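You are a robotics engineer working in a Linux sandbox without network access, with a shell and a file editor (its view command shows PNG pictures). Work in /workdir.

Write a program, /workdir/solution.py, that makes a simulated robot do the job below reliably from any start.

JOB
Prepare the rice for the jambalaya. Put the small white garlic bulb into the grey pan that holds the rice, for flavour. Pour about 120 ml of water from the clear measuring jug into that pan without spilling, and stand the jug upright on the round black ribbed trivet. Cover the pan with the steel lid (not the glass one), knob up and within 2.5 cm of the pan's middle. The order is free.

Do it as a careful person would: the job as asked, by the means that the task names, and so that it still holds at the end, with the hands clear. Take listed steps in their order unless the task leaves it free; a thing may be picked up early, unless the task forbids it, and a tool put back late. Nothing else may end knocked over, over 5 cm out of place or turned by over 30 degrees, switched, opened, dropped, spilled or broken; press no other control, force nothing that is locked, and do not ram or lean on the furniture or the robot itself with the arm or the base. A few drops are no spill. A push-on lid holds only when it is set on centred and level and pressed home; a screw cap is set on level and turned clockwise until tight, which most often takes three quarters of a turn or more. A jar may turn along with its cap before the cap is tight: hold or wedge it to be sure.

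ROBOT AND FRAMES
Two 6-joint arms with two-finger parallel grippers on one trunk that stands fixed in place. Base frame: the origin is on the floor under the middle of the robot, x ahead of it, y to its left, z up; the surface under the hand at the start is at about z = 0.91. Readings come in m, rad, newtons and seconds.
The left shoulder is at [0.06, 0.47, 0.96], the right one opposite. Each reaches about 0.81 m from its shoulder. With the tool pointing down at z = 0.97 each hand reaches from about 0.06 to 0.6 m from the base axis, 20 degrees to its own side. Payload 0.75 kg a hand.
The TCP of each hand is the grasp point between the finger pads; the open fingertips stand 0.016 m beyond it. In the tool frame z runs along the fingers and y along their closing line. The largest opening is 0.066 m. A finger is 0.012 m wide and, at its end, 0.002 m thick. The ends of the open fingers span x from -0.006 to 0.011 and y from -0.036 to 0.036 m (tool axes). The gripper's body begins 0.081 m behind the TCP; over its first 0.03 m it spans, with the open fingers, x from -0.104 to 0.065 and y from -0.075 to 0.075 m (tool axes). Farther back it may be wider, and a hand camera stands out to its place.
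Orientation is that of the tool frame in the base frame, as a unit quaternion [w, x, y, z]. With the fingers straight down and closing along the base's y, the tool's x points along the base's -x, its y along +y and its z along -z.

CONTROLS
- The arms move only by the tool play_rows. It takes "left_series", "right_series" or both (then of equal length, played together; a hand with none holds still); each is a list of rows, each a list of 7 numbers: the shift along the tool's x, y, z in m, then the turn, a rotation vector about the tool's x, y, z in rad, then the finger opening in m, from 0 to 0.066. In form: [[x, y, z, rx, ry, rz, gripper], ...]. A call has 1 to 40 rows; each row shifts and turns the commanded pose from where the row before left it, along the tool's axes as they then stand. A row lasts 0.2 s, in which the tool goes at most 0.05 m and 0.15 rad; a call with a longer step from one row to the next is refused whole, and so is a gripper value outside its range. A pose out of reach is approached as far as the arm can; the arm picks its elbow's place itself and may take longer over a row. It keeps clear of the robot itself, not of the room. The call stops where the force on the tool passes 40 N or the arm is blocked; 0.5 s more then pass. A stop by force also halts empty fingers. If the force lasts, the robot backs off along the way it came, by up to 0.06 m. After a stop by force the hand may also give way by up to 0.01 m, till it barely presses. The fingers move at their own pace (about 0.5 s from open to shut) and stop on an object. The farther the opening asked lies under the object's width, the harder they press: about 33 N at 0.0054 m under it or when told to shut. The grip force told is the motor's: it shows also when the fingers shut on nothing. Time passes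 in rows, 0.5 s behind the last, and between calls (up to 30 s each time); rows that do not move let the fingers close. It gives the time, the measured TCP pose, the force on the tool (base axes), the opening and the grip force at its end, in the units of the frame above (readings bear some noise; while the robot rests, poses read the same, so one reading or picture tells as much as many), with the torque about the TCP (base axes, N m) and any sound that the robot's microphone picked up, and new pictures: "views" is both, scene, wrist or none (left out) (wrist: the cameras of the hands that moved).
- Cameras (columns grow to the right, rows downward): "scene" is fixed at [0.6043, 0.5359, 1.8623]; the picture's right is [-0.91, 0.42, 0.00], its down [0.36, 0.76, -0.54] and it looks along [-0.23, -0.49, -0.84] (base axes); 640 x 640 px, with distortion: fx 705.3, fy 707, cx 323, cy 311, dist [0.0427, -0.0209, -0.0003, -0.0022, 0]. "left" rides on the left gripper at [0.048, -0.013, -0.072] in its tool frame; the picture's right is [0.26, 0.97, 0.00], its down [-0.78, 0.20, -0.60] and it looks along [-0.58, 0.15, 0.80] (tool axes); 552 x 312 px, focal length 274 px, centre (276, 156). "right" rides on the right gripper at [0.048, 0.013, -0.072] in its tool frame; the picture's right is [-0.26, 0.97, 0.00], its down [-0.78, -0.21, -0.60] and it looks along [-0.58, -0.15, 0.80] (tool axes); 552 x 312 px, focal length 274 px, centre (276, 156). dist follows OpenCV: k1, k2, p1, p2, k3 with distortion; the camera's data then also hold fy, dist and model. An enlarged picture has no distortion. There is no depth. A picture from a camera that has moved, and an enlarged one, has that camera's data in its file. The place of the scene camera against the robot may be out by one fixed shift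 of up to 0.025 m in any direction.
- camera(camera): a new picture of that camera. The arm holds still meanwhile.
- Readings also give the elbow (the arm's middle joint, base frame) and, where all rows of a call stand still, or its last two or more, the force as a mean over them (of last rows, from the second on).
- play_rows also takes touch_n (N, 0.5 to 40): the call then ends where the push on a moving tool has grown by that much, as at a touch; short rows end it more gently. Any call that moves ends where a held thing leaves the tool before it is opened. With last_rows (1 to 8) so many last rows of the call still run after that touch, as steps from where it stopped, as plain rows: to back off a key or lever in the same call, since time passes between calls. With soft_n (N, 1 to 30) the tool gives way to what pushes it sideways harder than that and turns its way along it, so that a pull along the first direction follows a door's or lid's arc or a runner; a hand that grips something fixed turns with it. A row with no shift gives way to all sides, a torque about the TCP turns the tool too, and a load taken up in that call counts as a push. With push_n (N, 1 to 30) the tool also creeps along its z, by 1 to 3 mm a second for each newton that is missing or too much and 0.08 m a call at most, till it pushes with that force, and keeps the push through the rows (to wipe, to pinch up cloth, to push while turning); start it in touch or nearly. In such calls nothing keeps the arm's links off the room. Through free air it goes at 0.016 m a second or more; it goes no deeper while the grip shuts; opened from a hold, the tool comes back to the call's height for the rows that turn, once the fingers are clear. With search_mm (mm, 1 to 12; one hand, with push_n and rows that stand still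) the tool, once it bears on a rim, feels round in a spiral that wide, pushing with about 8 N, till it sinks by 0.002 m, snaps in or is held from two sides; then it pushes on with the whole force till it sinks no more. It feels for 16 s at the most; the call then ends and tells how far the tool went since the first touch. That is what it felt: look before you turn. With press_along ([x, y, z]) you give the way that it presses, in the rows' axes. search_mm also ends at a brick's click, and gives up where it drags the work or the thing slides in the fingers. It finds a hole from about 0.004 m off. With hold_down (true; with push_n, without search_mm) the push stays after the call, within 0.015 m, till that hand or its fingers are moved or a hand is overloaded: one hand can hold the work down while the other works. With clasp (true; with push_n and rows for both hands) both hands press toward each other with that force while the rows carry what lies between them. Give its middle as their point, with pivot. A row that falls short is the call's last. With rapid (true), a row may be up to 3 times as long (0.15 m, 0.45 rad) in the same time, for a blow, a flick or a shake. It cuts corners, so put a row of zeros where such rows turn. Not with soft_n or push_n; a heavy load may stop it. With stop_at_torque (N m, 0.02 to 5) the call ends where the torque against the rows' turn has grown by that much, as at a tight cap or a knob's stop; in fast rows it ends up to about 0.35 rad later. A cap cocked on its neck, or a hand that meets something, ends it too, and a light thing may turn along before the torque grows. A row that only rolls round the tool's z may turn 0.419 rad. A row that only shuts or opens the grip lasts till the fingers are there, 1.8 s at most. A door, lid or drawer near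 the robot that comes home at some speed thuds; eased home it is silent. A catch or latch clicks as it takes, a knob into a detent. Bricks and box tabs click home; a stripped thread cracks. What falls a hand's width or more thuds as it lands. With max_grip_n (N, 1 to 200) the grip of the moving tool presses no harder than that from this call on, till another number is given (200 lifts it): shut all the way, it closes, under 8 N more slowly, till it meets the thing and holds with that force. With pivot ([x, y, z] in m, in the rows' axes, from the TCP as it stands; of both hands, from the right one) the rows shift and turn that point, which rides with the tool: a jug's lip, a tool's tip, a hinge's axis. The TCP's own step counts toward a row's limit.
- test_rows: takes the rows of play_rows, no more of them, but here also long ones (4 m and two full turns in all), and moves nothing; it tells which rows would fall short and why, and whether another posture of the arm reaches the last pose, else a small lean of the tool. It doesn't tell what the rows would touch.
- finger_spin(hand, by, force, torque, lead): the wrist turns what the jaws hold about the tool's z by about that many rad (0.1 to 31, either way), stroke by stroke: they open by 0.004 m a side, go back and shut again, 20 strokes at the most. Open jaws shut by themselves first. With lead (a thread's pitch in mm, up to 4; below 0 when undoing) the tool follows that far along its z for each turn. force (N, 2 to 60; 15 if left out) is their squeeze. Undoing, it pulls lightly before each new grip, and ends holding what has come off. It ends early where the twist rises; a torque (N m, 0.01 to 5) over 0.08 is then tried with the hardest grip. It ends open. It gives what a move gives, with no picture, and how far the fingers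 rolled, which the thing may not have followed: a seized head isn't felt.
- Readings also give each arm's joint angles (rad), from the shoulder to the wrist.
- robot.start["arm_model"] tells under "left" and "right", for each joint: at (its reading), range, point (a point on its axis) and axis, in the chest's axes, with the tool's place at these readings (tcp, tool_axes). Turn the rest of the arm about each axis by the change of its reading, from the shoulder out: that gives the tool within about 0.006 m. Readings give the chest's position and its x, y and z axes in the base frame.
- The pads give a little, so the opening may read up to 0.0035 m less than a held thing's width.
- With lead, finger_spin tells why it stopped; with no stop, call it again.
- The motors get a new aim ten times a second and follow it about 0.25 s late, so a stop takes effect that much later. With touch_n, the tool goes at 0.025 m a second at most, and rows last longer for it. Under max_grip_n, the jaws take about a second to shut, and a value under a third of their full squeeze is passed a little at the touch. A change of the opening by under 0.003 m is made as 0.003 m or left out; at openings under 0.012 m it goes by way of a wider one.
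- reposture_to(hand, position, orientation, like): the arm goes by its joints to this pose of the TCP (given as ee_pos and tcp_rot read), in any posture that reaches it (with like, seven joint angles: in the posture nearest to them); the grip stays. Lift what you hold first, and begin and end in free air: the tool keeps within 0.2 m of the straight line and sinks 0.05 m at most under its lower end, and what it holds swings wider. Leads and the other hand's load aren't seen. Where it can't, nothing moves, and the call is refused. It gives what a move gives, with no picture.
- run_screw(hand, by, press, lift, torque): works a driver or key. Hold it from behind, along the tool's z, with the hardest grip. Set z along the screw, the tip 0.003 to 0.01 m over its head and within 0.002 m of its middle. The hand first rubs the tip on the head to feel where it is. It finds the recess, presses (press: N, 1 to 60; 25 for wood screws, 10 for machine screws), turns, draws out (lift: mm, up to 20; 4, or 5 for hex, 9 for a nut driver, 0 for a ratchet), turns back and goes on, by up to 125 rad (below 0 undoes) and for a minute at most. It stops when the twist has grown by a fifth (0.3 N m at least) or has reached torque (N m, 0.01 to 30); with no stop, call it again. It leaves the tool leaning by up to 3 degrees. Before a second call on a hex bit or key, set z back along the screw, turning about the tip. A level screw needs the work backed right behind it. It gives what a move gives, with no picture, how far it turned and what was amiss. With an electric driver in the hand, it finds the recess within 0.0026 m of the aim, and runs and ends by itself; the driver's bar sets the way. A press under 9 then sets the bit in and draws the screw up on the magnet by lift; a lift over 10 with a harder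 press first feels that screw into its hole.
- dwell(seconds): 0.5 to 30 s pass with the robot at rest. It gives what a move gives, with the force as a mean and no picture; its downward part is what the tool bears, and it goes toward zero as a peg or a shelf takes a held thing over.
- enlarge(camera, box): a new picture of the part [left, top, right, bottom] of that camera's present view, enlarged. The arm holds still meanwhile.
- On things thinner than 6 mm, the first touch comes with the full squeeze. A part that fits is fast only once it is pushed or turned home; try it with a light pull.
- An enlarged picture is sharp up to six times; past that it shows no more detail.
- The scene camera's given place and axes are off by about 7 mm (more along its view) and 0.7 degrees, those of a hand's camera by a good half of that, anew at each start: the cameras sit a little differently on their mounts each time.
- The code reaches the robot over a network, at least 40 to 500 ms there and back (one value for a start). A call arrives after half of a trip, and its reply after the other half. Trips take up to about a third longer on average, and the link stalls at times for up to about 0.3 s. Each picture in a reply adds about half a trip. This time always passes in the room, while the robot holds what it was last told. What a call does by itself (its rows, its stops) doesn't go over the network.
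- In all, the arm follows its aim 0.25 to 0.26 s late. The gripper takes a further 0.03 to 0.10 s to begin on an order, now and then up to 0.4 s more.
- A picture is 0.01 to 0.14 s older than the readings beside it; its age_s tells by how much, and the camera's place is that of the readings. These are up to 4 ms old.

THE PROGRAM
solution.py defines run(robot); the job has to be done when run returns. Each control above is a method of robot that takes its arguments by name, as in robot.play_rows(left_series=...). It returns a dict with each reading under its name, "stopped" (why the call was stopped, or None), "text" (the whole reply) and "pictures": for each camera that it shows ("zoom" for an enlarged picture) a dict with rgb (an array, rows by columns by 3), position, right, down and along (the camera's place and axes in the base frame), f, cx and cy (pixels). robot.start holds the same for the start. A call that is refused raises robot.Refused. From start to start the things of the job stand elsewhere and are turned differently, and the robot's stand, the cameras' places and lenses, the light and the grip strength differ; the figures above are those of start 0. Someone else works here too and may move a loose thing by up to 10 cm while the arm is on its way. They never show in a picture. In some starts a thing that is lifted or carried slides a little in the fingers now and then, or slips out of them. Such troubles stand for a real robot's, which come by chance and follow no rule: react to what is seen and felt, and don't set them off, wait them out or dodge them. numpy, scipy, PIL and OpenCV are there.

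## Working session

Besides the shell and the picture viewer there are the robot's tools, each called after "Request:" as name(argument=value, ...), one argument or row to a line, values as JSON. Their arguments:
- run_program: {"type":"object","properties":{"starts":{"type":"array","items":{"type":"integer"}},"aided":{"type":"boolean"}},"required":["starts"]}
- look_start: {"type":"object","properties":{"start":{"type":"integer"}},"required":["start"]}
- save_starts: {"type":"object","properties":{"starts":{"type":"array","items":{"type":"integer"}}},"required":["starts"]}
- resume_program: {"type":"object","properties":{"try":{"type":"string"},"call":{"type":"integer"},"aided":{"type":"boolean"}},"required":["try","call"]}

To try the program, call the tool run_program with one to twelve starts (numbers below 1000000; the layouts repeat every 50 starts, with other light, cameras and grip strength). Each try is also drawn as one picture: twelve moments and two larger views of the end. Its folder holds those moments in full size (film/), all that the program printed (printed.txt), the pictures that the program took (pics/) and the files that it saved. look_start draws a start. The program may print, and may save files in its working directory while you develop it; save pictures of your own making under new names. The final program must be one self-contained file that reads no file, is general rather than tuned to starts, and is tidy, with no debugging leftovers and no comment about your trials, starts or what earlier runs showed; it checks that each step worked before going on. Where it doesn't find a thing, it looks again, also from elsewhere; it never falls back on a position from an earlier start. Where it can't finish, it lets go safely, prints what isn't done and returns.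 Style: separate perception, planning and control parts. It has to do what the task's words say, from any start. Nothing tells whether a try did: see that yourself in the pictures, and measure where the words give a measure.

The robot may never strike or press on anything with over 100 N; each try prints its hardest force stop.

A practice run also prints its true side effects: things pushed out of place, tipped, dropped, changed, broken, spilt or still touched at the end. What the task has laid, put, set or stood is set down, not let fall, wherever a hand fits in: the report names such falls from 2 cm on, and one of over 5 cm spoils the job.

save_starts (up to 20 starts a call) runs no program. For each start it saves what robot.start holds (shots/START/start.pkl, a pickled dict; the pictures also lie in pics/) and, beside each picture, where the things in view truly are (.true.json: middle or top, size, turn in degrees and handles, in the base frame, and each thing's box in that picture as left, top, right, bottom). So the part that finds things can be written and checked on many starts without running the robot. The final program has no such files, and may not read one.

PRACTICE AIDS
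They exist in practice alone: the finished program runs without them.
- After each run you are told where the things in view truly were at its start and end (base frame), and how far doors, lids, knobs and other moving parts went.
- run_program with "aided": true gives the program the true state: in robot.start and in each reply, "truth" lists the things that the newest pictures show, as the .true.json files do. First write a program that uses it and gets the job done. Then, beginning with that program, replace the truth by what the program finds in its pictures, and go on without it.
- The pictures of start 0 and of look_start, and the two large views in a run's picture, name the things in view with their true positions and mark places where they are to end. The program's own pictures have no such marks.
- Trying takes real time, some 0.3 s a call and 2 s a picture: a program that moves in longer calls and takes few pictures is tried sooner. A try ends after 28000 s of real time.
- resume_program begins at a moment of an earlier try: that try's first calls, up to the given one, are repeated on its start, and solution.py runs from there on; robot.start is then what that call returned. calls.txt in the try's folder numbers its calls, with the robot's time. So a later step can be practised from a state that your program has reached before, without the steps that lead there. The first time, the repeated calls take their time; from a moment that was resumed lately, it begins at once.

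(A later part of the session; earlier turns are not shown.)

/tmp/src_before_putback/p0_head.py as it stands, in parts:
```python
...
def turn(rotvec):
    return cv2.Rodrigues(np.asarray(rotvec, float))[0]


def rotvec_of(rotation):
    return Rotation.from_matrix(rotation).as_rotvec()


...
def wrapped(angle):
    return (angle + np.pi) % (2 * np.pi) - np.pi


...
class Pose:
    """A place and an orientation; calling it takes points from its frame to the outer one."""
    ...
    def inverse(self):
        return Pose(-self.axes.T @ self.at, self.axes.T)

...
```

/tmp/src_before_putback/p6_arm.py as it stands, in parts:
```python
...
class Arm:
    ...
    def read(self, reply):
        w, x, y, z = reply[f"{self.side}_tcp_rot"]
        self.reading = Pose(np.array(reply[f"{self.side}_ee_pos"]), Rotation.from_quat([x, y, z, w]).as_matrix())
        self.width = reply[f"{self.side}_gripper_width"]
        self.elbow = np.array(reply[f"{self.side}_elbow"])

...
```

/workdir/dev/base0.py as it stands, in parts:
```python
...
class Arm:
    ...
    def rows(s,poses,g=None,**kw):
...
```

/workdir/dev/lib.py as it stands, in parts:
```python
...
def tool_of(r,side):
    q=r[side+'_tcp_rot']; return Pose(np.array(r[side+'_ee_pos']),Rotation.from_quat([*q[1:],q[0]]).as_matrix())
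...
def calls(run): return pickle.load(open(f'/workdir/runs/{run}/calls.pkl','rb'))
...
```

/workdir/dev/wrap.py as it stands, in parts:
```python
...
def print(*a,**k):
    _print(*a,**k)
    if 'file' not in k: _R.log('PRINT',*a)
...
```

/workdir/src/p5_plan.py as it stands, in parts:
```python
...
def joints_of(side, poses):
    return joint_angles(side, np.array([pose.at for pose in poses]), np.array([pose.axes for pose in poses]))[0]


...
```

```bash
cd /workdir && cat dev/fj.py; python3 dev/fj.py 029_start151 left 205 296 | cut -c1-200
```

```text
# fj.py run side from to : forces with joints
exec(open('/workdir/dev/lib.py').read())
C=calls(sys.argv[1]); sd=sys.argv[2]
for n,name,kw,r,t in C[1]:
    if int(sys.argv[3])<=n<=int(sys.argv[4]) and sd+'_series' in kw:
        T=tool_of(r,sd); q,w=joint_angles(sd,T.at[None],T.axes[None])
        print(n,f"{r['time_s']:.0f}",len(kw[sd+'_series']),np.round(T.at,3),'q',np.round(r[sd+'_joint angles'],2),'span %.3f'%np.linalg.norm(w),'F',r[sd+'_force'],'T',r[sd+'_ft_torque'],(r['stopped'] or '')[:18])
205 515 6 [0.58  0.25  0.979] q [ 0.26  0.31  0.    1.71  1.05  0.48 -1.35] span 0.441 F [7.3, -2.0, -6.8] T [-0.14, 0.14, -0.04] 
206 518 8 [0.594 0.238 0.963] q [ 0.28  0.38  0.    1.66  1.09  0.45 -1.39] span 0.451 F [-13.8, 5.1, 2.1] T [0.03, 0.19, -0.31] 
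207 519 6 [0.593 0.237 0.966] q [ 0.28  0.38  0.    1.65  1.08  0.46 -1.37] span 0.452 F [6.0, -3.3, -6.7] T [-0.03, -0.16, 0.37] 
208 521 6 [0.59  0.237 0.961] q [ 0.28  0.38  0.    1.66  1.08  0.46 -1.38] span 0.449 F [19.1, -3.7, -2.8] T [0.01, 0.22, -0.38] 
209 523 6 [0.591 0.237 0.962] q [ 0.28  0.38  0.    1.66  1.08  0.46 -1.38] span 0.450 F [-16.5, 3.9, 0.3] T [-0.13, 0.13, -0.12] 
211 526 6 [0.592 0.237 0.963] q [ 0.28  0.38  0.    1.66  1.08  0.46 -1.38] span 0.451 F [-7.1, 0.4, 2.9] T [0.11, -0.09, 0.07] 
212 528 6 [0.592 0.24  0.96 ] q [ 0.28  0.38  0.    1.67  1.09  0.45 -1.39] span 0.449 F [10.9, -4.4, -5.7] T [-0.03, -0.17, 0.32] 
213 529 6 [0.591 0.239 0.962] q [ 0.27  0.38  0.    1.67  1.09  0.46 -1.39] span 0.450 F [0.6, -2.8, -8.7] T [0.16, -0.21, 0.29] 
214 531 1 [0.592 0.239 0.963] q [ 0.27  0.38  0.    1.66  1.09  0.46 -1.39] span 0.450 F [-0.3, -0.2, -0.7] T [-0.01, -0.03, 0.05] 
215 533 10 [0.59  0.234 1.007] q [ 0.27  0.32  0.    1.62  1.02  0.52 -1.34] span 0.458 F [0.5, -1.4, -10.6] T [-0.1, -0.18, 0.3] 
217 539 22 [0.462 0.021 1.107] q [ 0.8   0.27  0.    1.34  0.26  0.56 -0.4 ] span 0.508 F [-12.8, 15.3, -9.0] T [-0.23, -0.16, 0.07] 
218 541 6 [0.463 0.017 1.094] q [ 0.8   0.3   0.    1.34  0.27  0.56 -0.4 ] span 0.508 F [-15.2, 14.0, -9.0] T [-0.34, -0.25, 0.1] 
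219 542 5 [0.47  0.023 1.094] q [ 0.78  0.3   0.    1.34  0.29  0.57 -0.42] span 0.510 F [-15.5, 13.2, -8.4] T [-0.15, -0.39, 0.09] 
220 544 5 [0.469 0.022 1.094] q [ 0.78  0.3   0.    1.34  0.29  0.56 -0.42] span 0.509 F [-9.7, 11.8, -7.1] T [-0.34, -0.22, 0.12] 
222 547 4 [0.463 0.032 1.104] q [ 0.77  0.25  0.    1.4   0.32  0.54 -0.44] span 0.500 F [16.5, -15.5, 3.3] T [0.29, 0.31, -0.14] 
223 548 5 [0.466 0.033 1.091] q [ 0.77  0.26  0.    1.41  0.3   0.53 -0.44] span 0.498 F [-13.0, 13.1, -6.2] T [-0.3, -0.24, 0.1] 
224 550 5 [0.465 0.032 1.091] q [ 0.77  0.26  0.    1.4   0.3   0.54 -0.44] span 0.499 F [-13.4, 13.1, -8.0] T [-0.35, -0.21, 0.09] 
225 551 5 [0.466 0.031 1.092] q [ 0.77  0.27  0.    1.4   0.3   0.53 -0.44] span 0.499 F [-7.6, 7.5, -3.6] T [-0.22, -0.35, 0.14] 
227 554 6 [0.465 0.033 1.092] q [ 0.77  0.26  0.    1.4   0.31  0.55 -0.45] span 0.499 F [-15.3, 11.5, -8.4] T [-0.12, -0.43, 0.08] 
228 555 5 [0.465 0.032 1.091] q [ 0.77  0.26  0.    1.4   0.32  0.54 -0.45] span 0.499 F [-13.9, 12.1, -8.9] T [-0.29, -0.25, 0.11] 
229 557 5 [0.465 0.032 1.092] q [ 0.77  0.27  0.    1.4   0.32  0.54 -0.46] span 0.499 F [-14.9, 12.3, -7.9] T [-0.18, -0.36, 0.09] 
230 558 5 [0.466 0.032 1.089] q [ 0.77  0.27  0.    1.4   0.32  0.54 -0.46] span 0.499 F [-12.6, 10.3, -7.4] T [-0.15, -0.33, 0.1] 
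232 562 5 [0.467 0.033 1.089] q [ 0.77  0.27  0.    1.4   0.31  0.53 -0.45] span 0.499 F [-12.5, 11.4, -8.0] T [-0.27, -0.24, 0.12] 
233 563 5 [0.466 0.032 1.09 ] q [ 0.77  0.27  0.    1.4   0.32  0.54 -0.45] span 0.498 F [-13.3, 12.4, -8.3] T [-0.31, -0.18, 0.08] 
234 565 5 [0.466 0.032 1.088] q [ 0.77  0.27  0.    1.41  0.32  0.53 -0.45] span 0.499 F [-12.0, 11.9, -7.5] T [-0.3, -0.23, 0.09] 
235 566 5 [0.466 0.032 1.089] q [ 0.77  0.27  0.    1.4   0.32  0.54 -0.46] span 0.498 F [-13.4, 11.4, -8.7] T [-0.29, -0.29, 0.07] 
236 572 23 [0.59  0.254 0.992] q [ 0.18  0.39  0.    1.56  1.08  0.75 -1.53] span 0.470 F [3.3, 1.3, 5.1] T [0.02, 0.2, -0.39] 
237 574 6 [0.589 0.252 0.993] q [ 0.18  0.38  0.    1.56  1.08  0.75 -1.54] span 0.470 F [2.1, 0.1, -9.4] T [-0.06, -0.14, 0.32] 
238 575 5 [0.585 0.246 1.002] q [ 0.19  0.37  0.    1.56  1.08  0.76 -1.54] span 0.470 F [10.3, -0.5, -8.5] T [-0.12, -0.1, 0.25] 
239 577 6 [0.586 0.243 1.   ] q [ 0.2   0.37  0.    1.56  1.08  0.74 -1.54] span 0.470 F [-18.5, 4.1, -2.9] T [-0.12, -0.05, 0.15] 
241 580 5 [0.588 0.24  1.001] q [ 0.19  0.4   0.    1.52  1.06  0.79 -1.54] span 0.478 F [-17.2, 1.7, -2.2] T [-0.05, -0.13, 0.37] 
242 582 6 [0.59  0.242 1.001] q [ 0.19  0.4   0.    1.52  1.06  0.78 -1.55] span 0.479 F [-11.7, 2.0, -1.1] T [-0.19, 0.22, -0.3] 
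243 584 6 [0.59  0.242 1.003] q [ 0.19  0.39  0.    1.52  1.06  0.79 -1.55] span 0.479 F [12.1, -4.1, -6.7] T [-0.07, -0.25, 0.37] 
244 586 6 [0.589 0.242 1.003] q [ 0.19  0.39  0.    1.52  1.06  0.79 -1.55] span 0.479 F [6.4, -1.8, -7.3] T [-0.04, -0.2, 0.33] 
245 588 7 [0.591 0.241 0.978] q [ 0.19  0.43  0.    1.55  1.13  0.76 -1.63] span 0.473 F [0.8, 1.3, 3.6] T [0.03, 0.15, -0.39] 
246 590 10 [0.593 0.239 0.962] q [ 0.19  0.46  0.    1.57  1.19  0.74 -1.69] span 0.469 F [1.8, 0.5, 8.3] T [-0.05, 0.4, -0.37] 
247 591 2 [0.592 0.239 0.963] q [ 0.18  0.46  0.    1.6   1.3   0.73 -1.81] span 0.463 F [10.2, -1.6, 1.3] T [-0.07, 0.31, -0.37] 
248 593 1 [0.593 0.239 0.963] q [ 0.18  0.46  0.    1.6   1.3   0.73 -1.82] span 0.463 F [1.3, -1.3, 0.9] T [0.28, -0.13, 0.24] 
249 594 2 [0.592 0.239 0.963] q [ 0.18  0.46  0.    1.6   1.3   0.73 -1.82] span 0.463 F [1.7, -0.6, 0.0] T [0.24, -0.08, 0.22] 
250 596 10 [0.563 0.284 0.988] q [ 0.08  0.32  0.    1.76  1.36  0.82 -1.96] span 0.429 F [17.1, -2.9, -5.2] T [0.07, -0.02, 0.33] 
251 602 26 [0.251 0.602 1.154] q [-0.64 -0.4   0.    1.65  0.04  1.85 -0.61] span 0.453 F [1.0, 0.3, -9.5] T [0.14, -0.38, -0.03] 
253 607 18 [0.442 0.289 1.137] q [ 0.46  0.12  0.    1.17 -0.04  1.66  0.08] span 0.535 F [-15.6, 8.8, -13.6] T [-0.22, -0.31, -0.07] 
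255 613 15 [0.532 0.291 1.027] q [ 0.18  0.08  0.    1.87  1.01  0.57 -1.34] span 0.406 F [1.6, 0.2, 6.9] T [0.04, 0.23, -0.34] 
256 614 6 [0.528 0.292 1.025] q [ 0.18  0.08  0.    1.86  0.96  0.61 -1.3 ] span 0.408 F [1.9, -2.1, -5.7] T [0.14, -0.16, 0.15] 
257 616 6 [0.528 0.295 1.028] q [ 0.17  0.07  0.    1.86  0.95  0.61 -1.3 ] span 0.407 F [6.6, -0.7, -5.4] T [-0.21, 0.25, -0.21] 
258 618 6 [0.529 0.295 1.026] q [ 0.17  0.08  0.    1.86  0.95  0.61 -1.3 ] span 0.407 F [-14.0, 0.4, -1.8] T [0.17, -0.25, 0.26] 
260 621 8 [0.574 0.261 0.984] q [ 0.24  0.28  0.    1.74  1.04  0.5  -1.36] span 0.435 F [-15.7, 5.6, -0.6] T [-0.22, 0.25, -0.24] 
261 623 6 [0.573 0.258 0.985] q [ 0.24  0.28  0.    1.73  1.04  0.5  -1.36] span 0.435 F [10.6, -1.5, -4.3] T [-0.15, 0.11, -0.03] 
262 625 6 [0.571 0.258 0.992] q [ 0.24  0.26  0.    1.73  1.03  0.51 -1.34] span 0.436 F [9.0, -2.8, -6.0] T [0.07, -0.18, 0.34] 
263 627 6 [0.572 0.257 0.988] q [ 0.24  0.27  0.    1.73  1.03  0.51 -1.35] span 0.436 F [-8.8, 2.6, 2.6] T [-0.14, 0.21, -0.21] 
265 629 6 [0.571 0.257 0.987] q [ 0.24  0.28  0.    1.73  1.03  0.51 -1.34] span 0.436 F [-7.2, 1.9, 2.6] T [-0.13, 0.16, -0.08] 
266 631 6 [0.571 0.256 0.99 ] q [ 0.24  0.27  0.    1.73  1.04  0.51 -1.35] span 0.435 F [14.9, -4.9, -4.8] T [-0.06, -0.1, 0.24] 
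267 632 6 [0.571 0.256 0.992] q [ 0.24  0.27  0.    1.73  1.04  0.51 -1.35] span 0.435 F [9.2, -3.5, -4.9] T [-0.01, -0.09, 0.24] 
268 634 7 [0.582 0.248 0.977] q [ 0.26  0.32  0.    1.7   1.06  0.48 -1.36] span 0.442 F [-11.6, 3.9, 2.0] T [0.02, 0.24, -0.33] 
269 636 6 [0.58  0.246 0.977] q [ 0.26  0.32  0.    1.7   1.06  0.48 -1.36] span 0.443 F [7.7, -2.7, -6.3] T [-0.08, -0.15, 0.39] 
270 638 6 [0.58  0.246 0.98 ] q [ 0.26  0.32  0.    1.7   1.06  0.49 -1.36] span 0.442 F [9.4, -3.4, -5.5] T [-0.08, -0.09, 0.29] 
271 640 6 [0.58  0.248 0.978] q [ 0.26  0.32  0.    1.7   1.05  0.49 -1.36] span 0.442 F [-11.3, 0.5, 0.7] T [0.02, -0.1, 0.21] 
272 642 8 [0.595 0.237 0.965] q [ 0.28  0.39  0.    1.65  1.07  0.46 -1.37] span 0.454 F [-13.1, 5.1, 2.4] T [-0.08, 0.22, -0.33] 
273 644 6 [0.594 0.235 0.964] q [ 0.28  0.39  0.    1.64  1.06  0.46 -1.36] span 0.455 F [-10.7, 2.5, 1.8] T [0.15, -0.24, 0.31] 
274 646 6 [0.592 0.236 0.96 ] q [ 0.28  0.39  0.    1.66  1.07  0.47 -1.37] span 0.452 F [17.9, -5.2, -3.2] T [0.07, 0.1, -0.24] 
275 647 6 [0.593 0.236 0.963] q [ 0.28  0.39  0.    1.65  1.07  0.47 -1.37] span 0.453 F [6.4, -2.3, -6.4] T [0.05, 0.12, -0.23] 
277 650 6 [0.594 0.236 0.965] q [ 0.28  0.39  0.    1.65  1.08  0.47 -1.38] span 0.453 F [-8.4, 0.8, 3.2] T [0.13, -0.08, 0.04] 
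278 652 6 [0.594 0.237 0.962] q [ 0.28  0.39  0.    1.65  1.09  0.45 -1.39] span 0.452 F [3.6, -1.5, 6.5] T [0.02, 0.18, -0.36] 
279 654 6 [0.593 0.237 0.964] q [ 0.28  0.38  0.    1.65  1.09  0.46 -1.38] span 0.452 F [8.4, -2.9, -4.7] T [0.11, 0.01, -0.1] 
280 655 1 [0.593 0.237 0.964] q [ 0.28  0.38  0.    1.65  1.07  0.46 -1.37] span 0.452 F [2.9, -0.4, -1.1] T [-0.19, 0.11, 0.01] 
281 658 10 [0.59  0.232 1.007] q [ 0.28  0.32  0.    1.61  1.02  0.52 -1.33] span 0.460 F [0.5, -2.1, -11.0] T [-0.02, -0.21, 0.3] 
283 663 22 [0.461 0.018 1.107] q [ 0.82  0.27  0.    1.35  0.18  0.54 -0.3 ] span 0.508 F [-13.1, 15.8, -9.4] T [-0.3, -0.18, 0.04] 
284 665 6 [0.464 0.017 1.096] q [ 0.81  0.29  0.    1.34  0.18  0.55 -0.3 ] span 0.509 F [-14.8, 14.4, -8.7] T [-0.35, -0.19, 0.04] 
285 666 5 [0.468 0.02  1.097] q [ 0.8   0.3   0.    1.34  0.21  0.54 -0.31] span 0.508 F [-10.2, 8.0, -4.8] T [-0.23, -0.36, 0.09] 
286 668 5 [0.469 0.021 1.096] q [ 0.8   0.3   0.    1.34  0.21  0.55 -0.31] span 0.509 F [-14.5, 13.7, -8.8] T [-0.27, -0.2, 0.07] 
288 671 5 [0.464 0.031 1.106] q [ 0.79  0.25  0.    1.39  0.24  0.53 -0.31] span 0.500 F [12.9, -12.7, -0.8] T [-0.33, -0.21, 0.09] 
289 673 5 [0.466 0.032 1.093] q [ 0.78  0.26  0.    1.4   0.24  0.52 -0.33] span 0.499 F [-14.2, 13.4, -8.4] T [-0.39, -0.21, 0.11] 
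290 674 5 [0.466 0.031 1.093] q [ 0.78  0.26  0.    1.4   0.24  0.52 -0.33] span 0.499 F [-14.4, 12.7, -7.3] T [-0.28, -0.25, 0.08] 
291 676 5 [0.465 0.031 1.093] q [ 0.78  0.26  0.    1.4   0.24  0.53 -0.34] span 0.499 F [-14.5, 12.0, -7.9] T [-0.17, -0.35, 0.07] 
293 678 6 [0.465 0.027 1.076] q [ 0.79  0.28  0.    1.44  0.28  0.47 -0.38] span 0.492 F [0.4, 0.4, 5.3] T [0.29, 0.27, -0.09] 
294 680 10 [0.461 0.029 1.067] q [ 0.78  0.27  0.    1.48  0.32  0.46 -0.4 ] span 0.486 F [2.4, -5.2, 16.2] T [-0.12, -0.01, 0.12] 
295 682 2 [0.457 0.034 1.068] q [ 0.78  0.24  0.    1.55  0.4   0.36 -0.49] span 0.471 F [13.6, -14.3, 6.2] T [0.21, 0.56, -0.1] 
```

```bash
cd /workdir && grep -n "settle left\|play_rows\|PRINT\|sink\|grip" runs/029_start151/log.txt | grep -v "right\|jug" | cut -c1-330 | head -48
```

```text
1:[0 0s] PRINT variant 1
14:[21 40s] settle left left [-1, -1, -3] 0.5deg q2 [-28, -3] offset [-28, -17, -10] twist [-0.6  0.2 -0.9]
16:[23 42s] settle left left [1, -2, 0] 0.4deg q2 [-28, 8] offset [-32, -13, -7] twist [-0.6  0.2 -0.9]
18:[24 42s] settle left left [1, -2, -2] 0.4deg q2 [-28, 8] offset [-32, -13, -6] twist [-0.6  0.2 -0.9]
19:[25 45s] settle left left [0, -1, 0] 0.2deg q2 [-28, 10] offset [-32, -13, -6] twist [-0.6  0.2 -0.9]
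20:[26 47s] settle left left [0, -1, -1] 0.3deg q2 [-28, 11] offset [-32, -13, -6] twist [-0.6  0.2 -0.9]
22:[27 47s] settle left left [1, -1, -3] 0.3deg q2 [-28, 11] offset [-33, -13, -4] twist [-0.6  0.3 -0.9]
23:[28 48s] grip garlic rim=False width 0.0529 truth [0.379, 0.274, 0.936]
26:[31 60s] settle left left [-1, 0, 6] 0.5deg q2 [-33, 4] offset [-33, -10, 0] twist [-0.6  0.2 -0.9]
29:[34 65s] settle left left [1, 1, 1] 0.4deg q2 [-40, 4] offset [-33, -10, 0] twist [-0.6  0.2 -0.9]
31:[35 65s] PRINT Trying again, because TEST g.
34:[37 69s] settle left left [2, 0, -1] 0.4deg q2 [-38, 4] offset [-33, -10, 0] twist [-0.6  0.2 -0.9]
37:[39 72s] settle left left [0, 1, 0] 0.2deg q2 [-38, 2] offset [-31, -13, 2] twist [ 0.8 -1.9 -0.5]
39:[40 72s] PRINT Trying again, because TEST g.
41:[41 77s] settle left left [-2, -1, -3] 0.6deg q2 [-38, 5] offset [-31, -13, 2] twist [ 0.8 -1.9 -0.5]
42:[44 83s] sink left [-1, 1, -3] truth [0.373, 0.277, 0.936]
47:[52 101s] settle left left [2, 1, 1] 0.5deg q2 [-35, 18] offset [-30, -17, -5] twist [-0.6  0.2 -0.9]
49:[54 103s] settle left left [0, 0, 3] 0.6deg q2 [-35, 12] offset [-31, -15, -7] twist [-0.7  0.2 -0.9]
51:[55 103s] settle left left [1, -1, 0] 0.6deg q2 [-35, 12] offset [-31, -15, -5] twist [-0.7  0.2 -0.9]
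52:[56 105s] settle left left [0, -1, 0] 0.2deg q2 [-35, 15] offset [-31, -15, -5] twist [-0.7  0.2 -0.9]
53:[57 108s] settle left left [0, -1, 1] 0.2deg q2 [-35, 13] offset [-31, -15, -5] twist [-0.7  0.2 -0.9]
55:[58 108s] settle left left [-1, -1, -1] 0.3deg q2 [-35, 13] offset [-31, -14, -3] twist [-0.9  0.2 -0.9]
56:[59 109s] grip garlic rim=False width 0.0532 truth [0.374, 0.278, 0.936]
59:[62 121s] settle left left [-2, -2, 8] 0.8deg q2 [-35, 8] offset [-33, -10, 0] twist [-0.6  0.2 -0.9]
62:[64 123s] settle left left [-1, 1, 1] 0.5deg q2 [-35, 1] offset [-34, -12, 2] twist [ 2.6 -0.4 -1. ]
64:[66 125s] settle left left [-2, -1, -1] 1.3deg q2 [-35, 2] offset [-34, -12, 2] twist [ 2.6 -0.4 -1. ]
66:[70 134s] sink left [-3, -2, -4] truth [0.471, 0.026, 0.953]
68:[72 135s] play_rows ["left hand out of reach, approached as far as the arm can: row 1 (row 1: the arm can't take that pose from this posture; short by 0.0 m and 0.052 rad)"]
101:[110 247s] PRINT Trying again, because TEST t.
109:[117 270s] PRINT Trying again, because TEST t.
115:[126 302s] sink left [-1, -2, 1] truth [0.391, -0.275, 0.983]
157:[179 464s] sink left [1, 0, 1] truth [0.59, -0.275, 1.001]
162:[185 474s] PRINT Water poured into the pan: 122 ml
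166:[192 494s] settle left left [1, 6, -1] 3.6deg q2 [-17, 22] offset [-35, -8, 0] twist [-0.6  0.3 -0.8]
168:[197 502s] settle left left [-1, 7, -4] 3.7deg q2 [-25, 14] offset [-35, -7, 0] twist [-0.8  0.6 -0.5]
170:[201 508s] settle left left [-3, 7, -9] 4.6deg q2 [-25, 14] offset [-34, -6, 0] twist [-0.8  0.6 -0.4]
171:[205 515s] settle left left [-3, 6, -8] 3.9deg q2 [-27, 13] offset [-34, -6, 0] twist [-0.8  0.6 -0.4]
172:[209 523s] settle left left [-1, 7, -7] 4.1deg q2 [-27, 11] offset [-34, -6, 0] twist [-0.8  0.6 -0.4]
174:[213 529s] settle left left [-2, 6, -7] 3.9deg q2 [-29, 8] offset [-33, -6, 0] twist [-0.8  0.7 -0.5]
175:[214 531s] grip steel lid rim=False width 0.0336 truth [0.586, 0.245, 0.938]
178:[220 544s] settle left left [1, -6, 6] 2.4deg q2 [-24, 30] offset [-33, -6, 0] twist [-0.8  0.7 -0.5]
180:[225 551s] settle left left [0, -5, 5] 2.8deg q2 [-6, 30] offset [-29, -16, 3] twist [-0.8  0.7 -0.5]
181:[225 551s] PRINT Trying again, because TEST l.
184:[230 558s] settle left left [0, -6, 7] 2.2deg q2 [-6, 30] offset [-29, -16, 3] twist [-0.8  0.7 -0.5]
186:[235 566s] settle left left [1, -6, 8] 2.3deg q2 [-6, 30] offset [-30, -16, 3] twist [-0.8  0.7 -0.5]
187:[235 566s] PRINT Trying again, because TEST l.
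189:[239 577s] settle left left [-1, 5, -1] 3.8deg q2 [-25, 15] offset [-30, -16, 3] twist [-0.8  0.7 -0.5]
191:[244 586s] settle left left [1, 4, -4] 4.1deg q2 [-25, 15] offset [-35, -14, 3] twist [-0.8  0.7 -0.5]
```

```bash
cd /workdir && python3 - <<'EOF'
import pickle,numpy as np
S,C,F=pickle.load(open('runs/029_start151/calls.pkl','rb'))
for c in C:
    if 65<=c[0]<=76 and c[1]=='play_rows':
        r=c[3]; print(c[0],len(c[2].get('left_series',[])),np.round(r['left_joint angles'],3),r['time_s'],np.round(r['left_force'],0), np.round(c[2].get('left_series',[[0]])[0],4))
        if c[0]==72: print(r['text'])
EOF
grep -h "out of reach" runs/0[12]*/log.txt | cut -c1-330 | sed 's/^\[[0-9]* [0-9]*s\] //' | sort | uniq -c | sort -rn | head -30; grep -l "out of reach" runs/02*/log.txt
```

```text
66 6 [0.737 0.501 0.    1.038 0.319 1.04  2.621] 125.3 [-5.  5. -0.] [-0.0055 -0.0015  0.0045  0.0064 -0.0226 -0.0065  0.    ]
68 13 [0.757 0.599 0.    1.035 0.251 1.072 2.646] 128.7 [-17.  14.   4.] [-0.0012 -0.0004  0.0016  0.002  -0.0046  0.0009  0.    ]
69 12 [0.761 0.639 0.    1.026 0.23  1.079 2.651] 131.7 [-16.  17.   4.] [ 0.0039  0.0005 -0.0079  0.0055  0.0129  0.0034  0.    ]
70 8 [0.761 0.642 0.    1.026 0.216 1.079 2.651] 133.8 [ 4. -0. 16.] [ 0.0024  0.0003 -0.005   0.0035  0.008   0.0016  0.    ]
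72 1 [0.764 0.641 0.    1.025 0.215 1.08  2.648] 135.2 [-8.  7. -3.] [0.    0.    0.    0.    0.    0.    0.066]
time_s: 135.2
left_ee_pos: [0.4694, 0.026, 0.9556]
left_tcp_rot: [0.128, 0.807, -0.548, 0.179]
left_force: [-7.6, 7.0, -3.4]
left_mean force: [-7.88, 6.59, -2.76]
left_ft_torque: [-0.11, -0.31, 0.09]
left_gripper_width: 0.0658
left_grip_force: 0.0
left_joint angles: [0.764, 0.641, 0.0, 1.025, 0.215, 1.08, 2.648]
left_elbow: [0.224, 0.313, 1.1648]
left hand out of reach, approached as far as the arm can: row 1 (row 1: the arm can't take that pose from this posture; short by 0.0 m and 0.052 rad)
right_ee_pos: [0.2255, -0.5793, 1.1861]
right_tcp_rot: [0.012, -0.001, 1.0, -0.006]
right_force: [0.4, -0.1, 0.6]
right_mean force: [0.3, -0.52, 0.09]
right_ft_torque: [-0.01, 0.03, -0.04]
right_gripper_width: 0.066
right_grip_force: 0.0
right_joint angles: [-0.586, -0.452, 0.0, 1.574, 0.002, 1.991, -0.586]
right_elbow: [-0.005, -0.4272, 1.256]
left joints allow a turn about the tool's z of: [5.585, -0.349]
chest position: [-0.0, 0.0001, 0.96]
chest axes: [[1.0, 0.0, 0.0], [0.0, 1.0, 0.0], [0.0, 0.0, 1.0]]
73 2 [0.764 0.642 0.    1.025 0.215 1.08  2.649] 136.2 [-6.  5. -3.] [0.    0.    0.    0.    0.    0.    0.066]
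74 19 [0.73  0.346 0.    1.176 0.415 0.911 2.531] 140.5 [  9. -11.  -0.] [ 0.0079 -0.0007 -0.0186  0.0177  0.0277  0.0101  0.066 ]
75 40 [ 0.939  0.227  0.     1.075 -0.093  1.585  0.068] 149.2 [ -6.   9. -11.] [ 0.0094  0.0025 -0.0137  0.0073  0.0309  0.0227  0.066 ]
76 10 [ 0.948  0.274  0.     1.007 -0.098  1.724  0.077] 151.7 [-10.  16. -12.] [ 0.0075  0.0016 -0.0129 -0.0068  0.024  -0.0022  0.066 ]
      2 play_rows ['left hand out of reach, approached as far as the arm can: row 2 (row 2: the arm is stretched; short by 0.004 m and 0.017 rad)']
      2 play_rows ['left hand out of reach, approached as far as the arm can: row 2 (row 2: joint 5 at its end (1 is at the shoulder); short by 0.031 m and 0.035 rad)']
      2 play_rows ["right hand out of reach, approached as far as the arm can: row 1 (row 1: the arm can't take that pose from this posture; short by 0.01 m and 0.017 rad)"]
      1 play_rows ['right hand out of reach, approached as far as the arm can: row 5 (row 5: joint 5 at its end (1 is at the shoulder); short by 0.021 m and 0.0 rad)']
      1 play_rows ['right hand out of reach, approached as far as the arm can: row 5 (row 5: joint 4 at its end (1 is at the shoulder); short by 0.018 m and 0.035 rad)']
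      1 play_rows ['right hand out of reach, approached as far as the arm can: row 4 (row 4: joint 6 at its end (1 is at the shoulder); short by 0.009 m and 0.035 rad)']
      1 play_rows ['right hand out of reach, approached as far as the arm can: row 2 (row 2: joint 5 at its end (1 is at the shoulder); short by 0.042 m and 0.0 rad)']
      1 play_rows ['right hand out of reach, approached as far as the arm can: row 2 (row 2: joint 5 at its end (1 is at the shoulder); short by 0.041 m and 0.017 rad)']
      1 play_rows ['right hand out of reach, approached as far as the arm can: row 2 (row 2: joint 5 at its end (1 is at the shoulder); short by 0.041 m and 0.0 rad)']
      1 play_rows ['right hand out of reach, approached as far as the arm can: row 2 (row 2: joint 5 at its end (1 is at the shoulder); short by 0.038 m and 0.0 rad)']
      1 play_rows ['right hand out of reach, approached as far as the arm can: row 2 (row 2: joint 5 at its end (1 is at the shoulder); short by 0.026 m and 0.07 rad)']
      1 play_rows ['right hand out of reach, approached as far as the arm can: row 2 (row 2: joint 5 at its end (1 is at the shoulder); short by 0.006 m and 0.035 rad)']
      1 play_rows ['right hand out of reach, approached as far as the arm can: row 18 (row 18: joint 5 at its end (1 is at the shoulder); short by 0.006 m and 0.035 rad)']
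      1 play_rows ['right hand out of reach, approached as far as the arm can: row 1 (row 1: joint 5 at its end (1 is at the shoulder); short by 0.011 m and 0.07 rad)']
      1 play_rows ['right hand out of reach, approached as far as the arm can: row 1 (row 1: joint 5 at its end (1 is at the shoulder); short by 0.009 m and 0.052 rad)']
      1 play_rows ['left hand out of reach, approached as far as the arm can: row 7 (row 7: the arm is stretched; short by 0.003 m and 0.017 rad)']
      1 play_rows ['left hand out of reach, approached as far as the arm can: row 5 (row 5: joint 5 at its end (1 is at the shoulder); short by 0.004 m and 0.0 rad)']
      1 play_rows ['left hand out of reach, approached as far as the arm can: row 4 (row 4: joint 5 at its end (1 is at the shoulder); short by 0.035 m and 0.052 rad)']
      1 play_rows ['left hand out of reach, approached as far as the arm can: row 4 (row 4: joint 5 at its end (1 is at the shoulder); short by 0.008 m and 0.0 rad)']
      1 play_rows ['left hand out of reach, approached as far as the arm can: row 3 (row 3: the arm is stretched; short by 0.003 m and 0.017 rad)']
      1 play_rows ['left hand out of reach, approached as far as the arm can: row 3 (row 3: joint 5 at its end (1 is at the shoulder); short by 0.009 m and 0.052 rad)']
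      1 play_rows ['left hand out of reach, approached as far as the arm can: row 29 (row 29: the arm is stretched; short by 0.011 m and 0.017 rad)']
      1 play_rows ['left hand out of reach, approached as far as the arm can: row 20 (row 20: joint 5 at its end (1 is at the shoulder); short by 0.046 m and 0.07 rad)']
      1 play_rows ['left hand out of reach, approached as far as the arm can: row 2 (row 2: joint 5 at its end (1 is at the shoulder); short by 0.041 m and 0.0 rad)']
      1 play_rows ['left hand out of reach, approached as far as the arm can: row 2 (row 2: joint 5 at its end (1 is at the shoulder); short by 0.026 m and 0.035 rad)']
      1 play_rows ['left hand out of reach, approached as far as the arm can: row 2 (row 2: joint 5 at its end (1 is at the shoulder); short by 0.02 m and 0.017 rad)']
      1 play_rows ['left hand out of reach, approached as far as the arm can: row 2 (row 2: joint 5 at its end (1 is at the shoulder); short by 0.019 m and 0.017 rad)']
      1 play_rows ['left hand out of reach, approached as far as the arm can: row 2 (row 2: joint 5 at its end (1 is at the shoulder); short by 0.012 m and 0.035 rad)']
      1 play_rows ['left hand out of reach, approached as far as the arm can: row 15 (row 15: joint 5 at its end (1 is at the shoulder); short by 0.003 m and 0.017 rad)']
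      1 play_rows ['left hand out of reach, approached as far as the arm can: row 1 (row 1: the arm is stretched; short by 0.009 m and 0.017 rad)']
runs/025_start131/log.txt
runs/029_start151/log.txt
```

```bash
cd /workdir && cat > dev/cmd.py <<'EOF'
# cmd.py run side from to : believed command against reading
exec(open('/workdir/dev/lib.py').read())
import re
C=calls(sys.argv[1]); sd=sys.argv[2]; cmd=tool_of(C[0],sd)
for n,name,kw,r,t in C[1]:
    if sd+'_series' not in kw: continue
    T=tool_of(r,sd); short=re.search(r"out of reach.*?row (\d+)",r['text']); rows=kw[sd+'_series']
    for row in rows[:int(short[1]) if short else None]: cmd=cmd@Pose(np.array(row[:3]),turn(row[3:6]))
    reset=r['stopped'] or 'is now the measured' in r['text']
    d=T.inverse()@cmd
    if int(sys.argv[3])<=n<=int(sys.argv[4]): print(n,len(rows),np.round(d.at*1000),np.round(rotvec_of(d.axes),3),'dq',np.round(wrapped(np.diff(joints_of(sd,[T,cmd]),axis=0)[0]),3),'F',r[sd+'_force'],'SHORT' if short else '','RESET' if reset else '')
    if reset: cmd=T
EOF
python3 dev/cmd.py 029_start151 left 60 82; python3 dev/cmd.py 029_start151 left 186 194; grep "out of reach" runs/025_start131/log.txt | cut -c1-300
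```

```text
60 10 [ -5.  -0. -13.] [ 0.004 -0.035 -0.005] dq [-0.003 -0.025 -0.014  0.006  0.004  0.001] F [1.5, -0.3, -10.6]  
62 31 [ 7. -0. -1.] [0.    0.015 0.   ] dq [ 0.001  0.007 -0.023  0.004  0.001  0.003] F [-15.9, 14.9, -5.8]  
64 6 [ 5.  1. -2.] [-0.005  0.021  0.002] dq [-0.001 -0.002 -0.005  0.017 -0.008 -0.009] F [-17.7, 15.7, -10.8]  
66 6 [ 2.  2. -0.] [-0.009  0.006 -0.003] dq [ 0.     0.002 -0.005  0.011  0.002 -0.002] F [-4.7, 5.2, -0.3]  
68 13 [-3.  2.  9.] [-0.012 -0.011 -0.012] dq [ 0.002  0.018 -0.003  0.007  0.     0.006] F [-16.6, 14.4, 3.6]  
69 12 [-3.  3.  9.] [-0.013 -0.008 -0.013] dq [ 0.003  0.013  0.007  0.01  -0.007  0.007] F [-16.5, 17.3, 3.5]  
70 8 [-8.  5. 17.] [-0.025 -0.028 -0.02 ] dq [0.005 0.027 0.006 0.013 0.003 0.012] F [4.5, -0.2, 15.7]  
72 1 [-8.  4. 17.] [-0.025 -0.027 -0.028] dq [0.003 0.029 0.005 0.014 0.002 0.017] F [-7.6, 7.0, -3.4] SHORT 
73 2 [-8.  4. 17.] [-0.025 -0.027 -0.028] dq [0.003 0.029 0.006 0.014 0.002 0.017] F [-6.2, 5.1, -3.3]  
74 19 [ 21.  -6. -15.] [-0.006  0.001 -0.024] dq [-0.009  0.037 -0.142 -0.016  0.103  0.061] F [9.3, -11.0, -0.5]  
75 40 [-15.   2. -14.] [ 0.023  0.039 -0.007] dq [-0.016  0.11  -0.234  0.029  0.16  -0.016] F [-6.2, 9.0, -11.1]  
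76 10 [-14.   1.  -9.] [ 0.027  0.053 -0.005] dq [-0.018  0.129 -0.242  0.031  0.163 -0.015] F [-10.1, 15.7, -11.6]  
79 21 [-12. -11. -29.] [-0.04   0.055 -0.003] dq [ 0.109  0.057 -0.161 -0.069  0.117  0.097] F [-8.0, -5.7, -11.8]  
187 18 [-13.  -3.  -8.] [-0.01   0.054 -0.004] dq [ 0.009  0.105 -0.188 -0.009  0.137  0.012] F [-15.8, 8.1, -13.5]  
189 15 [-3. -1.  1.] [ 0.008  0.06  -0.019] dq [ 0.016  0.014 -0.056 -0.147  0.044  0.168] F [2.1, 0.8, 6.6]  
190 8 [-22.   0. -10.] [-0.011  0.028  0.004] dq [ 0.018 -0.014 -0.083 -0.169  0.044  0.189] F [-0.1, -2.1, -9.2]  
191 6 [-22.   2. -11.] [-0.016  0.028  0.013] dq [ 0.018 -0.012 -0.085 -0.169  0.044  0.18 ] F [0.8, 0.6, -8.6]  
192 6 [-10.   1.   1.] [ 0.004  0.051 -0.008] dq [ 0.017  0.018 -0.077 -0.152  0.047  0.169] F [-15.0, 1.9, -2.9]  
194 8 [-7.  1.  2.] [ 0.002  0.05  -0.015] dq [ 0.013  0.015 -0.067 -0.182  0.037  0.202] F [-14.4, 5.2, 0.7]  
[43 137s] play_rows ['left hand out of reach, approached as far as the arm can: row 1 (row 1: the arm is stretched; short by 0.009 m and 0.017 rad)']
[54 209s] play_rows ['left hand out of reach, approached as far as the arm can: row 29 (row 29: the arm is stretched; short by 0.011 m and 0.017 rad)']
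```

```bash
cd /workdir && cat > /tmp/short.py <<'EOF'
exec(open('/workdir/dev/lib.py').read())
import re,glob,os,subprocess
runs=[f.split('/')[1] for f in subprocess.run('grep -l "out of reach" runs/*/log.txt',shell=True,capture_output=True,text=True).stdout.split()]
for run in runs:
    try: C=calls(run)
    except Exception as e: print(run,'no calls'); continue
    k=0
    for i,(n,name,kw,r,t) in enumerate(C[1]):
        if 'out of reach' in r['text']:
            k+=1
            if k>3: break
            ex=[l for l in r['text'].split('\n') if 'command' in l or 'out of reach' in l]
            sd='left' if 'left_series' in kw else 'right'
            print(run,n,len(kw[sd+'_series']),'rows |',' || '.join(e.replace('hand out of reach, approached as far as the arm can','')[:200] for e in ex))
EOF
python3 /tmp/short.py | cut -c1-330 | head -50
```

```text
013_start27 31 11 rows | left : row 7 (row 7: the arm is stretched; short by 0.003 m and 0.017 rad)
013_start27 32 6 rows | left : row 3 (row 3: the arm is stretched; short by 0.003 m and 0.017 rad)
013_start27 33 4 rows | left : row 2 (row 2: the arm is stretched; short by 0.004 m and 0.017 rad)
016_start27 71 7 rows | right : row 5 (row 5: joint 4 at its end (1 is at the shoulder); short by 0.018 m and 0.035 rad)
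016_start27 73 10 rows | right : row 1 (row 1: the arm can't take that pose from this posture; short by 0.01 m and 0.017 rad)
016_start27 74 10 rows | right : row 1 (row 1: the arm can't take that pose from this posture; short by 0.01 m and 0.017 rad)
018_start26 2 29 rows | right : row 5 (row 5: joint 5 at its end (1 is at the shoulder); short by 0.021 m and 0.0 rad)
018_start26 3 36 rows | right : row 2 (row 2: joint 5 at its end (1 is at the shoulder); short by 0.038 m and 0.0 rad)
018_start26 6 36 rows | right : row 2 (row 2: joint 5 at its end (1 is at the shoulder); short by 0.041 m and 0.0 rad)
018_start8 1 40 rows | left : row 4 (row 4: joint 5 at its end (1 is at the shoulder); short by 0.008 m and 0.0 rad)
018_start8 3 40 rows | left : row 2 (row 2: joint 5 at its end (1 is at the shoulder); short by 0.041 m and 0.0 rad)
018_start8 7 15 rows | left : row 15 (row 15: joint 5 at its end (1 is at the shoulder); short by 0.003 m and 0.017 rad)
025_start131 43 28 rows | left : row 1 (row 1: the arm is stretched; short by 0.009 m and 0.017 rad)
025_start131 54 40 rows | left : row 29 (row 29: the arm is stretched; short by 0.011 m and 0.017 rad)
029_start151 72 1 rows | left : row 1 (row 1: the arm can't take that pose from this posture; short by 0.0 m and 0.052 rad)
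```

```bash
cd /workdir && python3 dev/cmd.py 025_start131 left 36 66; echo; python3 dev/cmd.py 016_start27 right 66 82; echo; python3 dev/cmd.py 018_start8 left 1 14; grep -h -o "[^.;]*is now the measured[^.;']*" runs/0*/log.txt | sort | uniq -c; grep -h "measured" runs/0*/log.txt | grep -v "stopped in row\|PRINT\|raised" | cut -c1-250 | head -5
```

```text
36 40 [-2. -1. -0.] [ 0.007 -0.009 -0.005] dq [-0.001 -0.002  0.003  0.005 -0.013  0.001] F [1.9, -1.1, 4.9]  
37 40 [-5.  1. -4.] [ 0.013 -0.024 -0.007] dq [-0.005 -0.023  0.035  0.015 -0.039 -0.004] F [-9.9, 12.1, -2.7]  
38 38 [-29.   1. -26.] [ 0.008 -0.063 -0.014] dq [-0.002 -0.049 -0.004  0.009 -0.01   0.003] F [19.1, -24.7, 4.7]  
40 40 [-12.   2. -11.] [ 0.003 -0.03  -0.009] dq [-0.004 -0.023  0.005  0.005 -0.012  0.002] F [-11.5, 15.2, -7.5]  
41 40 [-7.  2. -7.] [ 0.003 -0.021 -0.01 ] dq [-0.003 -0.039  0.055  0.003 -0.037  0.009] F [-6.6, 9.6, -2.6]  
42 40 [-27.   3. -30.] [ 0.009 -0.056 -0.013] dq [-0.004 -0.041 -0.032  0.013  0.015 -0.003] F [13.6, -18.8, 0.2]  
43 28 [-11.   1. -10.] [ 0.007 -0.025 -0.009] dq [-0.003 -0.013 -0.014  0.01   0.    -0.001] F [-4.0, 6.0, -5.8] SHORT 
44 2 [-4.  2. -4.] [ 0.001 -0.015 -0.004] dq [-0.003 -0.034  0.055  0.001 -0.037  0.004] F [0.2, 0.5, -1.4]  
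45 39 [-21.   4. -21.] [ 0.008 -0.05  -0.014] dq [-0.005 -0.013 -0.053  0.014  0.014 -0.003] F [2.8, -2.6, -6.1]  
46 40 [-20.   4. -22.] [ 0.008 -0.045 -0.013] dq [-0.005 -0.005 -0.073  0.015  0.032 -0.006] F [11.7, -15.2, 1.0]  
47 36 [-16.   5. -18.] [ 0.007 -0.042 -0.008] dq [-0.009 -0.045  0.024  0.014 -0.022 -0.006] F [0.6, -0.1, -7.3]  
48 40 [-1.  2.  5.] [ 0.005 -0.007 -0.008] dq [-0.007  0.045 -0.078  0.013  0.025 -0.006] F [-6.9, 10.7, -1.4]  
49 10 [-22.   7. -19.] [ 0.006 -0.05  -0.013] dq [-0.011  0.022 -0.119  0.02   0.046 -0.014] F [18.9, -27.8, 7.2]  
50 40 [-20.   4. -20.] [ 0.004 -0.048 -0.012] dq [-0.006 -0.015 -0.045  0.011  0.011 -0.002] F [15.6, -20.2, 5.2]  
51 40 [-21.   3. -22.] [ 0.001 -0.052 -0.011] dq [-0.003 -0.008 -0.068  0.004  0.023 -0.   ] F [13.7, -19.7, 1.1]  
52 29 [-19.   4. -22.] [ 0.005 -0.051 -0.012] dq [-0.006 -0.083  0.088  0.007 -0.056  0.006] F [3.3, -2.6, -8.3]  
54 40 [ 7.  1. 13.] [ 0.008  0.007 -0.005] dq [-0.007  0.009  0.031  0.013 -0.033 -0.001] F [-1.9, 2.8, 2.8] SHORT 
55 2 [-13.   2. -10.] [ 0.003 -0.033 -0.007] dq [-0.003  0.028 -0.093  0.008  0.032 -0.006] F [9.8, -12.3, 0.6]  
56 40 [-4.  3.  7.] [-0.001 -0.002 -0.008] dq [-0.007  0.068 -0.123  0.009  0.051 -0.006] F [9.8, -14.1, 8.5]  
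57 40 [-15.   4.  -9.] [ 0.002 -0.035 -0.011] dq [-0.007  0.013 -0.066  0.011  0.018 -0.003] F [6.6, -8.2, -4.4]  
58 40 [ 6.  2. 17.] [ 0.005  0.009 -0.008] dq [-0.008  0.058 -0.059  0.018  0.009 -0.009] F [2.5, -3.8, 5.8]  
59 40 [ 7.  2. 17.] [-0.001  0.012 -0.01 ] dq [-0.006  0.057 -0.059  0.009  0.013  0.   ] F [0.5, -3.9, 5.8]  
60 35 [ 8.  3. 17.] [-0.004  0.014 -0.01 ] dq [-0.006  0.057 -0.057  0.005  0.014  0.003] F [0.1, 0.1, 3.4]  
61 33 [ 5.  2. 15.] [ 0.005  0.009 -0.007] dq [-0.007  0.055 -0.062  0.022  0.015 -0.014] F [-7.1, 9.2, -3.4]  
62 13 [ 4.  2. 15.] [ 0.006  0.006 -0.007] dq [-0.008  0.054 -0.061  0.024  0.012 -0.016] F [-12.1, 14.6, -6.7]  
63 14 [ 5.  2. 15.] [ 0.008  0.005 -0.007] dq [-0.009  0.051 -0.054  0.028  0.006 -0.02 ] F [-9.4, 12.5, -3.2]  
65 8 [ 5.  0. 14.] [ 0.005  0.003 -0.004] dq [-0.004  0.051 -0.057  0.018  0.007 -0.013] F [-8.8, 12.6, -3.9]  
66 12 [ 5.  3. 15.] [-0.002  0.005 -0.004] dq [-0.007  0.054 -0.06   0.009  0.011 -0.007] F [-10.5, 13.0, -3.9]  

66 32 [-11.  -4.  -3.] [ 0.009 -0.014 -0.017] dq [-0.001 -0.015 -0.003  0.018  0.004 -0.039] F [-0.1, 1.2, 1.3]  
68 10 [-45.  -7. -15.] [-0.028 -0.092 -0.02 ] dq [-0.023 -0.065  0.003 -0.287  0.03   0.261] F [11.7, 23.8, -6.1]  
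69 5 [-45.  -6. -18.] [-0.101 -0.086 -0.029] dq [-0.052 -0.071  0.004 -0.73   0.055  0.687] F [9.6, 19.2, -9.2]  
70 6 [-39. -11. -21.] [-0.146 -0.073 -0.038] dq [-0.084 -0.067  0.003 -1.227  0.128  1.171] F [8.2, 21.5, -7.9]  
71 7 [ -2. -12.  -7.] [-0.161 -0.009 -0.046] dq [-0.093 -0.01  -0.002 -1.98   0.213  1.908] F [-3.0, -0.1, -4.1] SHORT 
73 10 [ 1.  2. -6.] [-0.158  0.014 -0.059] dq [-0.063 -0.01  -0.003 -1.969  0.198  1.893] F [-6.7, -6.5, -6.2] SHORT 
74 10 [ 0. 11. -6.] [-0.145  0.017 -0.07 ] dq [-0.038 -0.013  0.001 -2.063  0.161  1.982] F [-2.4, -1.6, -4.7] SHORT 
75 10 [8. 8. 1.] [-0.139  0.025 -0.08 ] dq [-0.042  0.002 -0.001 -3.056 -0.139  2.966] F [-8.1, -16.8, 0.3]  
76 9 [ 5. 12.  2.] [-0.151  0.007 -0.03 ] dq [-0.04  -0.     0.005 -0.443 -0.094  0.384] F [-9.0, -18.2, -3.3]  
79 31 [26. 34. 38.] [-0.133  0.073 -0.06 ] dq [-0.002  0.159 -0.259 -0.149 -0.197  0.06 ] F [0.1, 0.6, 5.7]  
80 12 [-30.  42.  36.] [-0.157 -0.03  -0.051] dq [-0.006  0.103 -0.277 -0.167 -0.201  0.059] F [8.0, 5.6, -13.3]  
81 9 [ 3. 42. 41.] [-0.153  0.013 -0.07 ] dq [-0.001  0.16  -0.296 -0.159 -0.207  0.052] F [-18.8, -12.8, -4.5]  
82 8 [-2. 42. 41.] [-0.151  0.    -0.077] dq [-0.     0.159 -0.299 -0.149 -0.208  0.035] F [-17.1, -9.4, -3.5]  

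1 40 [  7.  11. -11.] [ 0.009 -0.006 -0.002] dq [-0.006 -0.031 -0.003  0.002  0.023 -0.003] F [13.1, -15.8, 18.1] SHORT 
3 40 [-17. -26. -20.] [ 0.012 -0.009 -0.002] dq [ 0.01   0.319 -0.61   0.001  0.276  0.013] F [-4.6, 5.4, -13.5] SHORT 
4 5 [-17. -26. -19.] [ 0.007 -0.003  0.002] dq [ 0.022  0.159 -0.268  0.004  0.103  0.023] F [11.5, -11.5, 16.9]  
7 15 [-24. -30. -21.] [-0.026  0.009 -0.004] dq [-0.051  0.16  -0.174 -0.004  0.044 -0.048] F [-4.1, 5.3, -16.2] SHORT 
10 14 [-13. -45. -31.] [-0.044  0.008  0.006] dq [ 0.036  0.219 -0.267 -0.008  0.091  0.027] F [-1.5, 7.3, -15.0] SHORT 
13 14 [-23. -57. -41.] [-0.047  0.024  0.004] dq [-0.003  0.296 -0.379  0.01   0.136  0.003] F [-5.3, 6.0, -14.7] SHORT 
    153  the commanded pose is now the measured one
```

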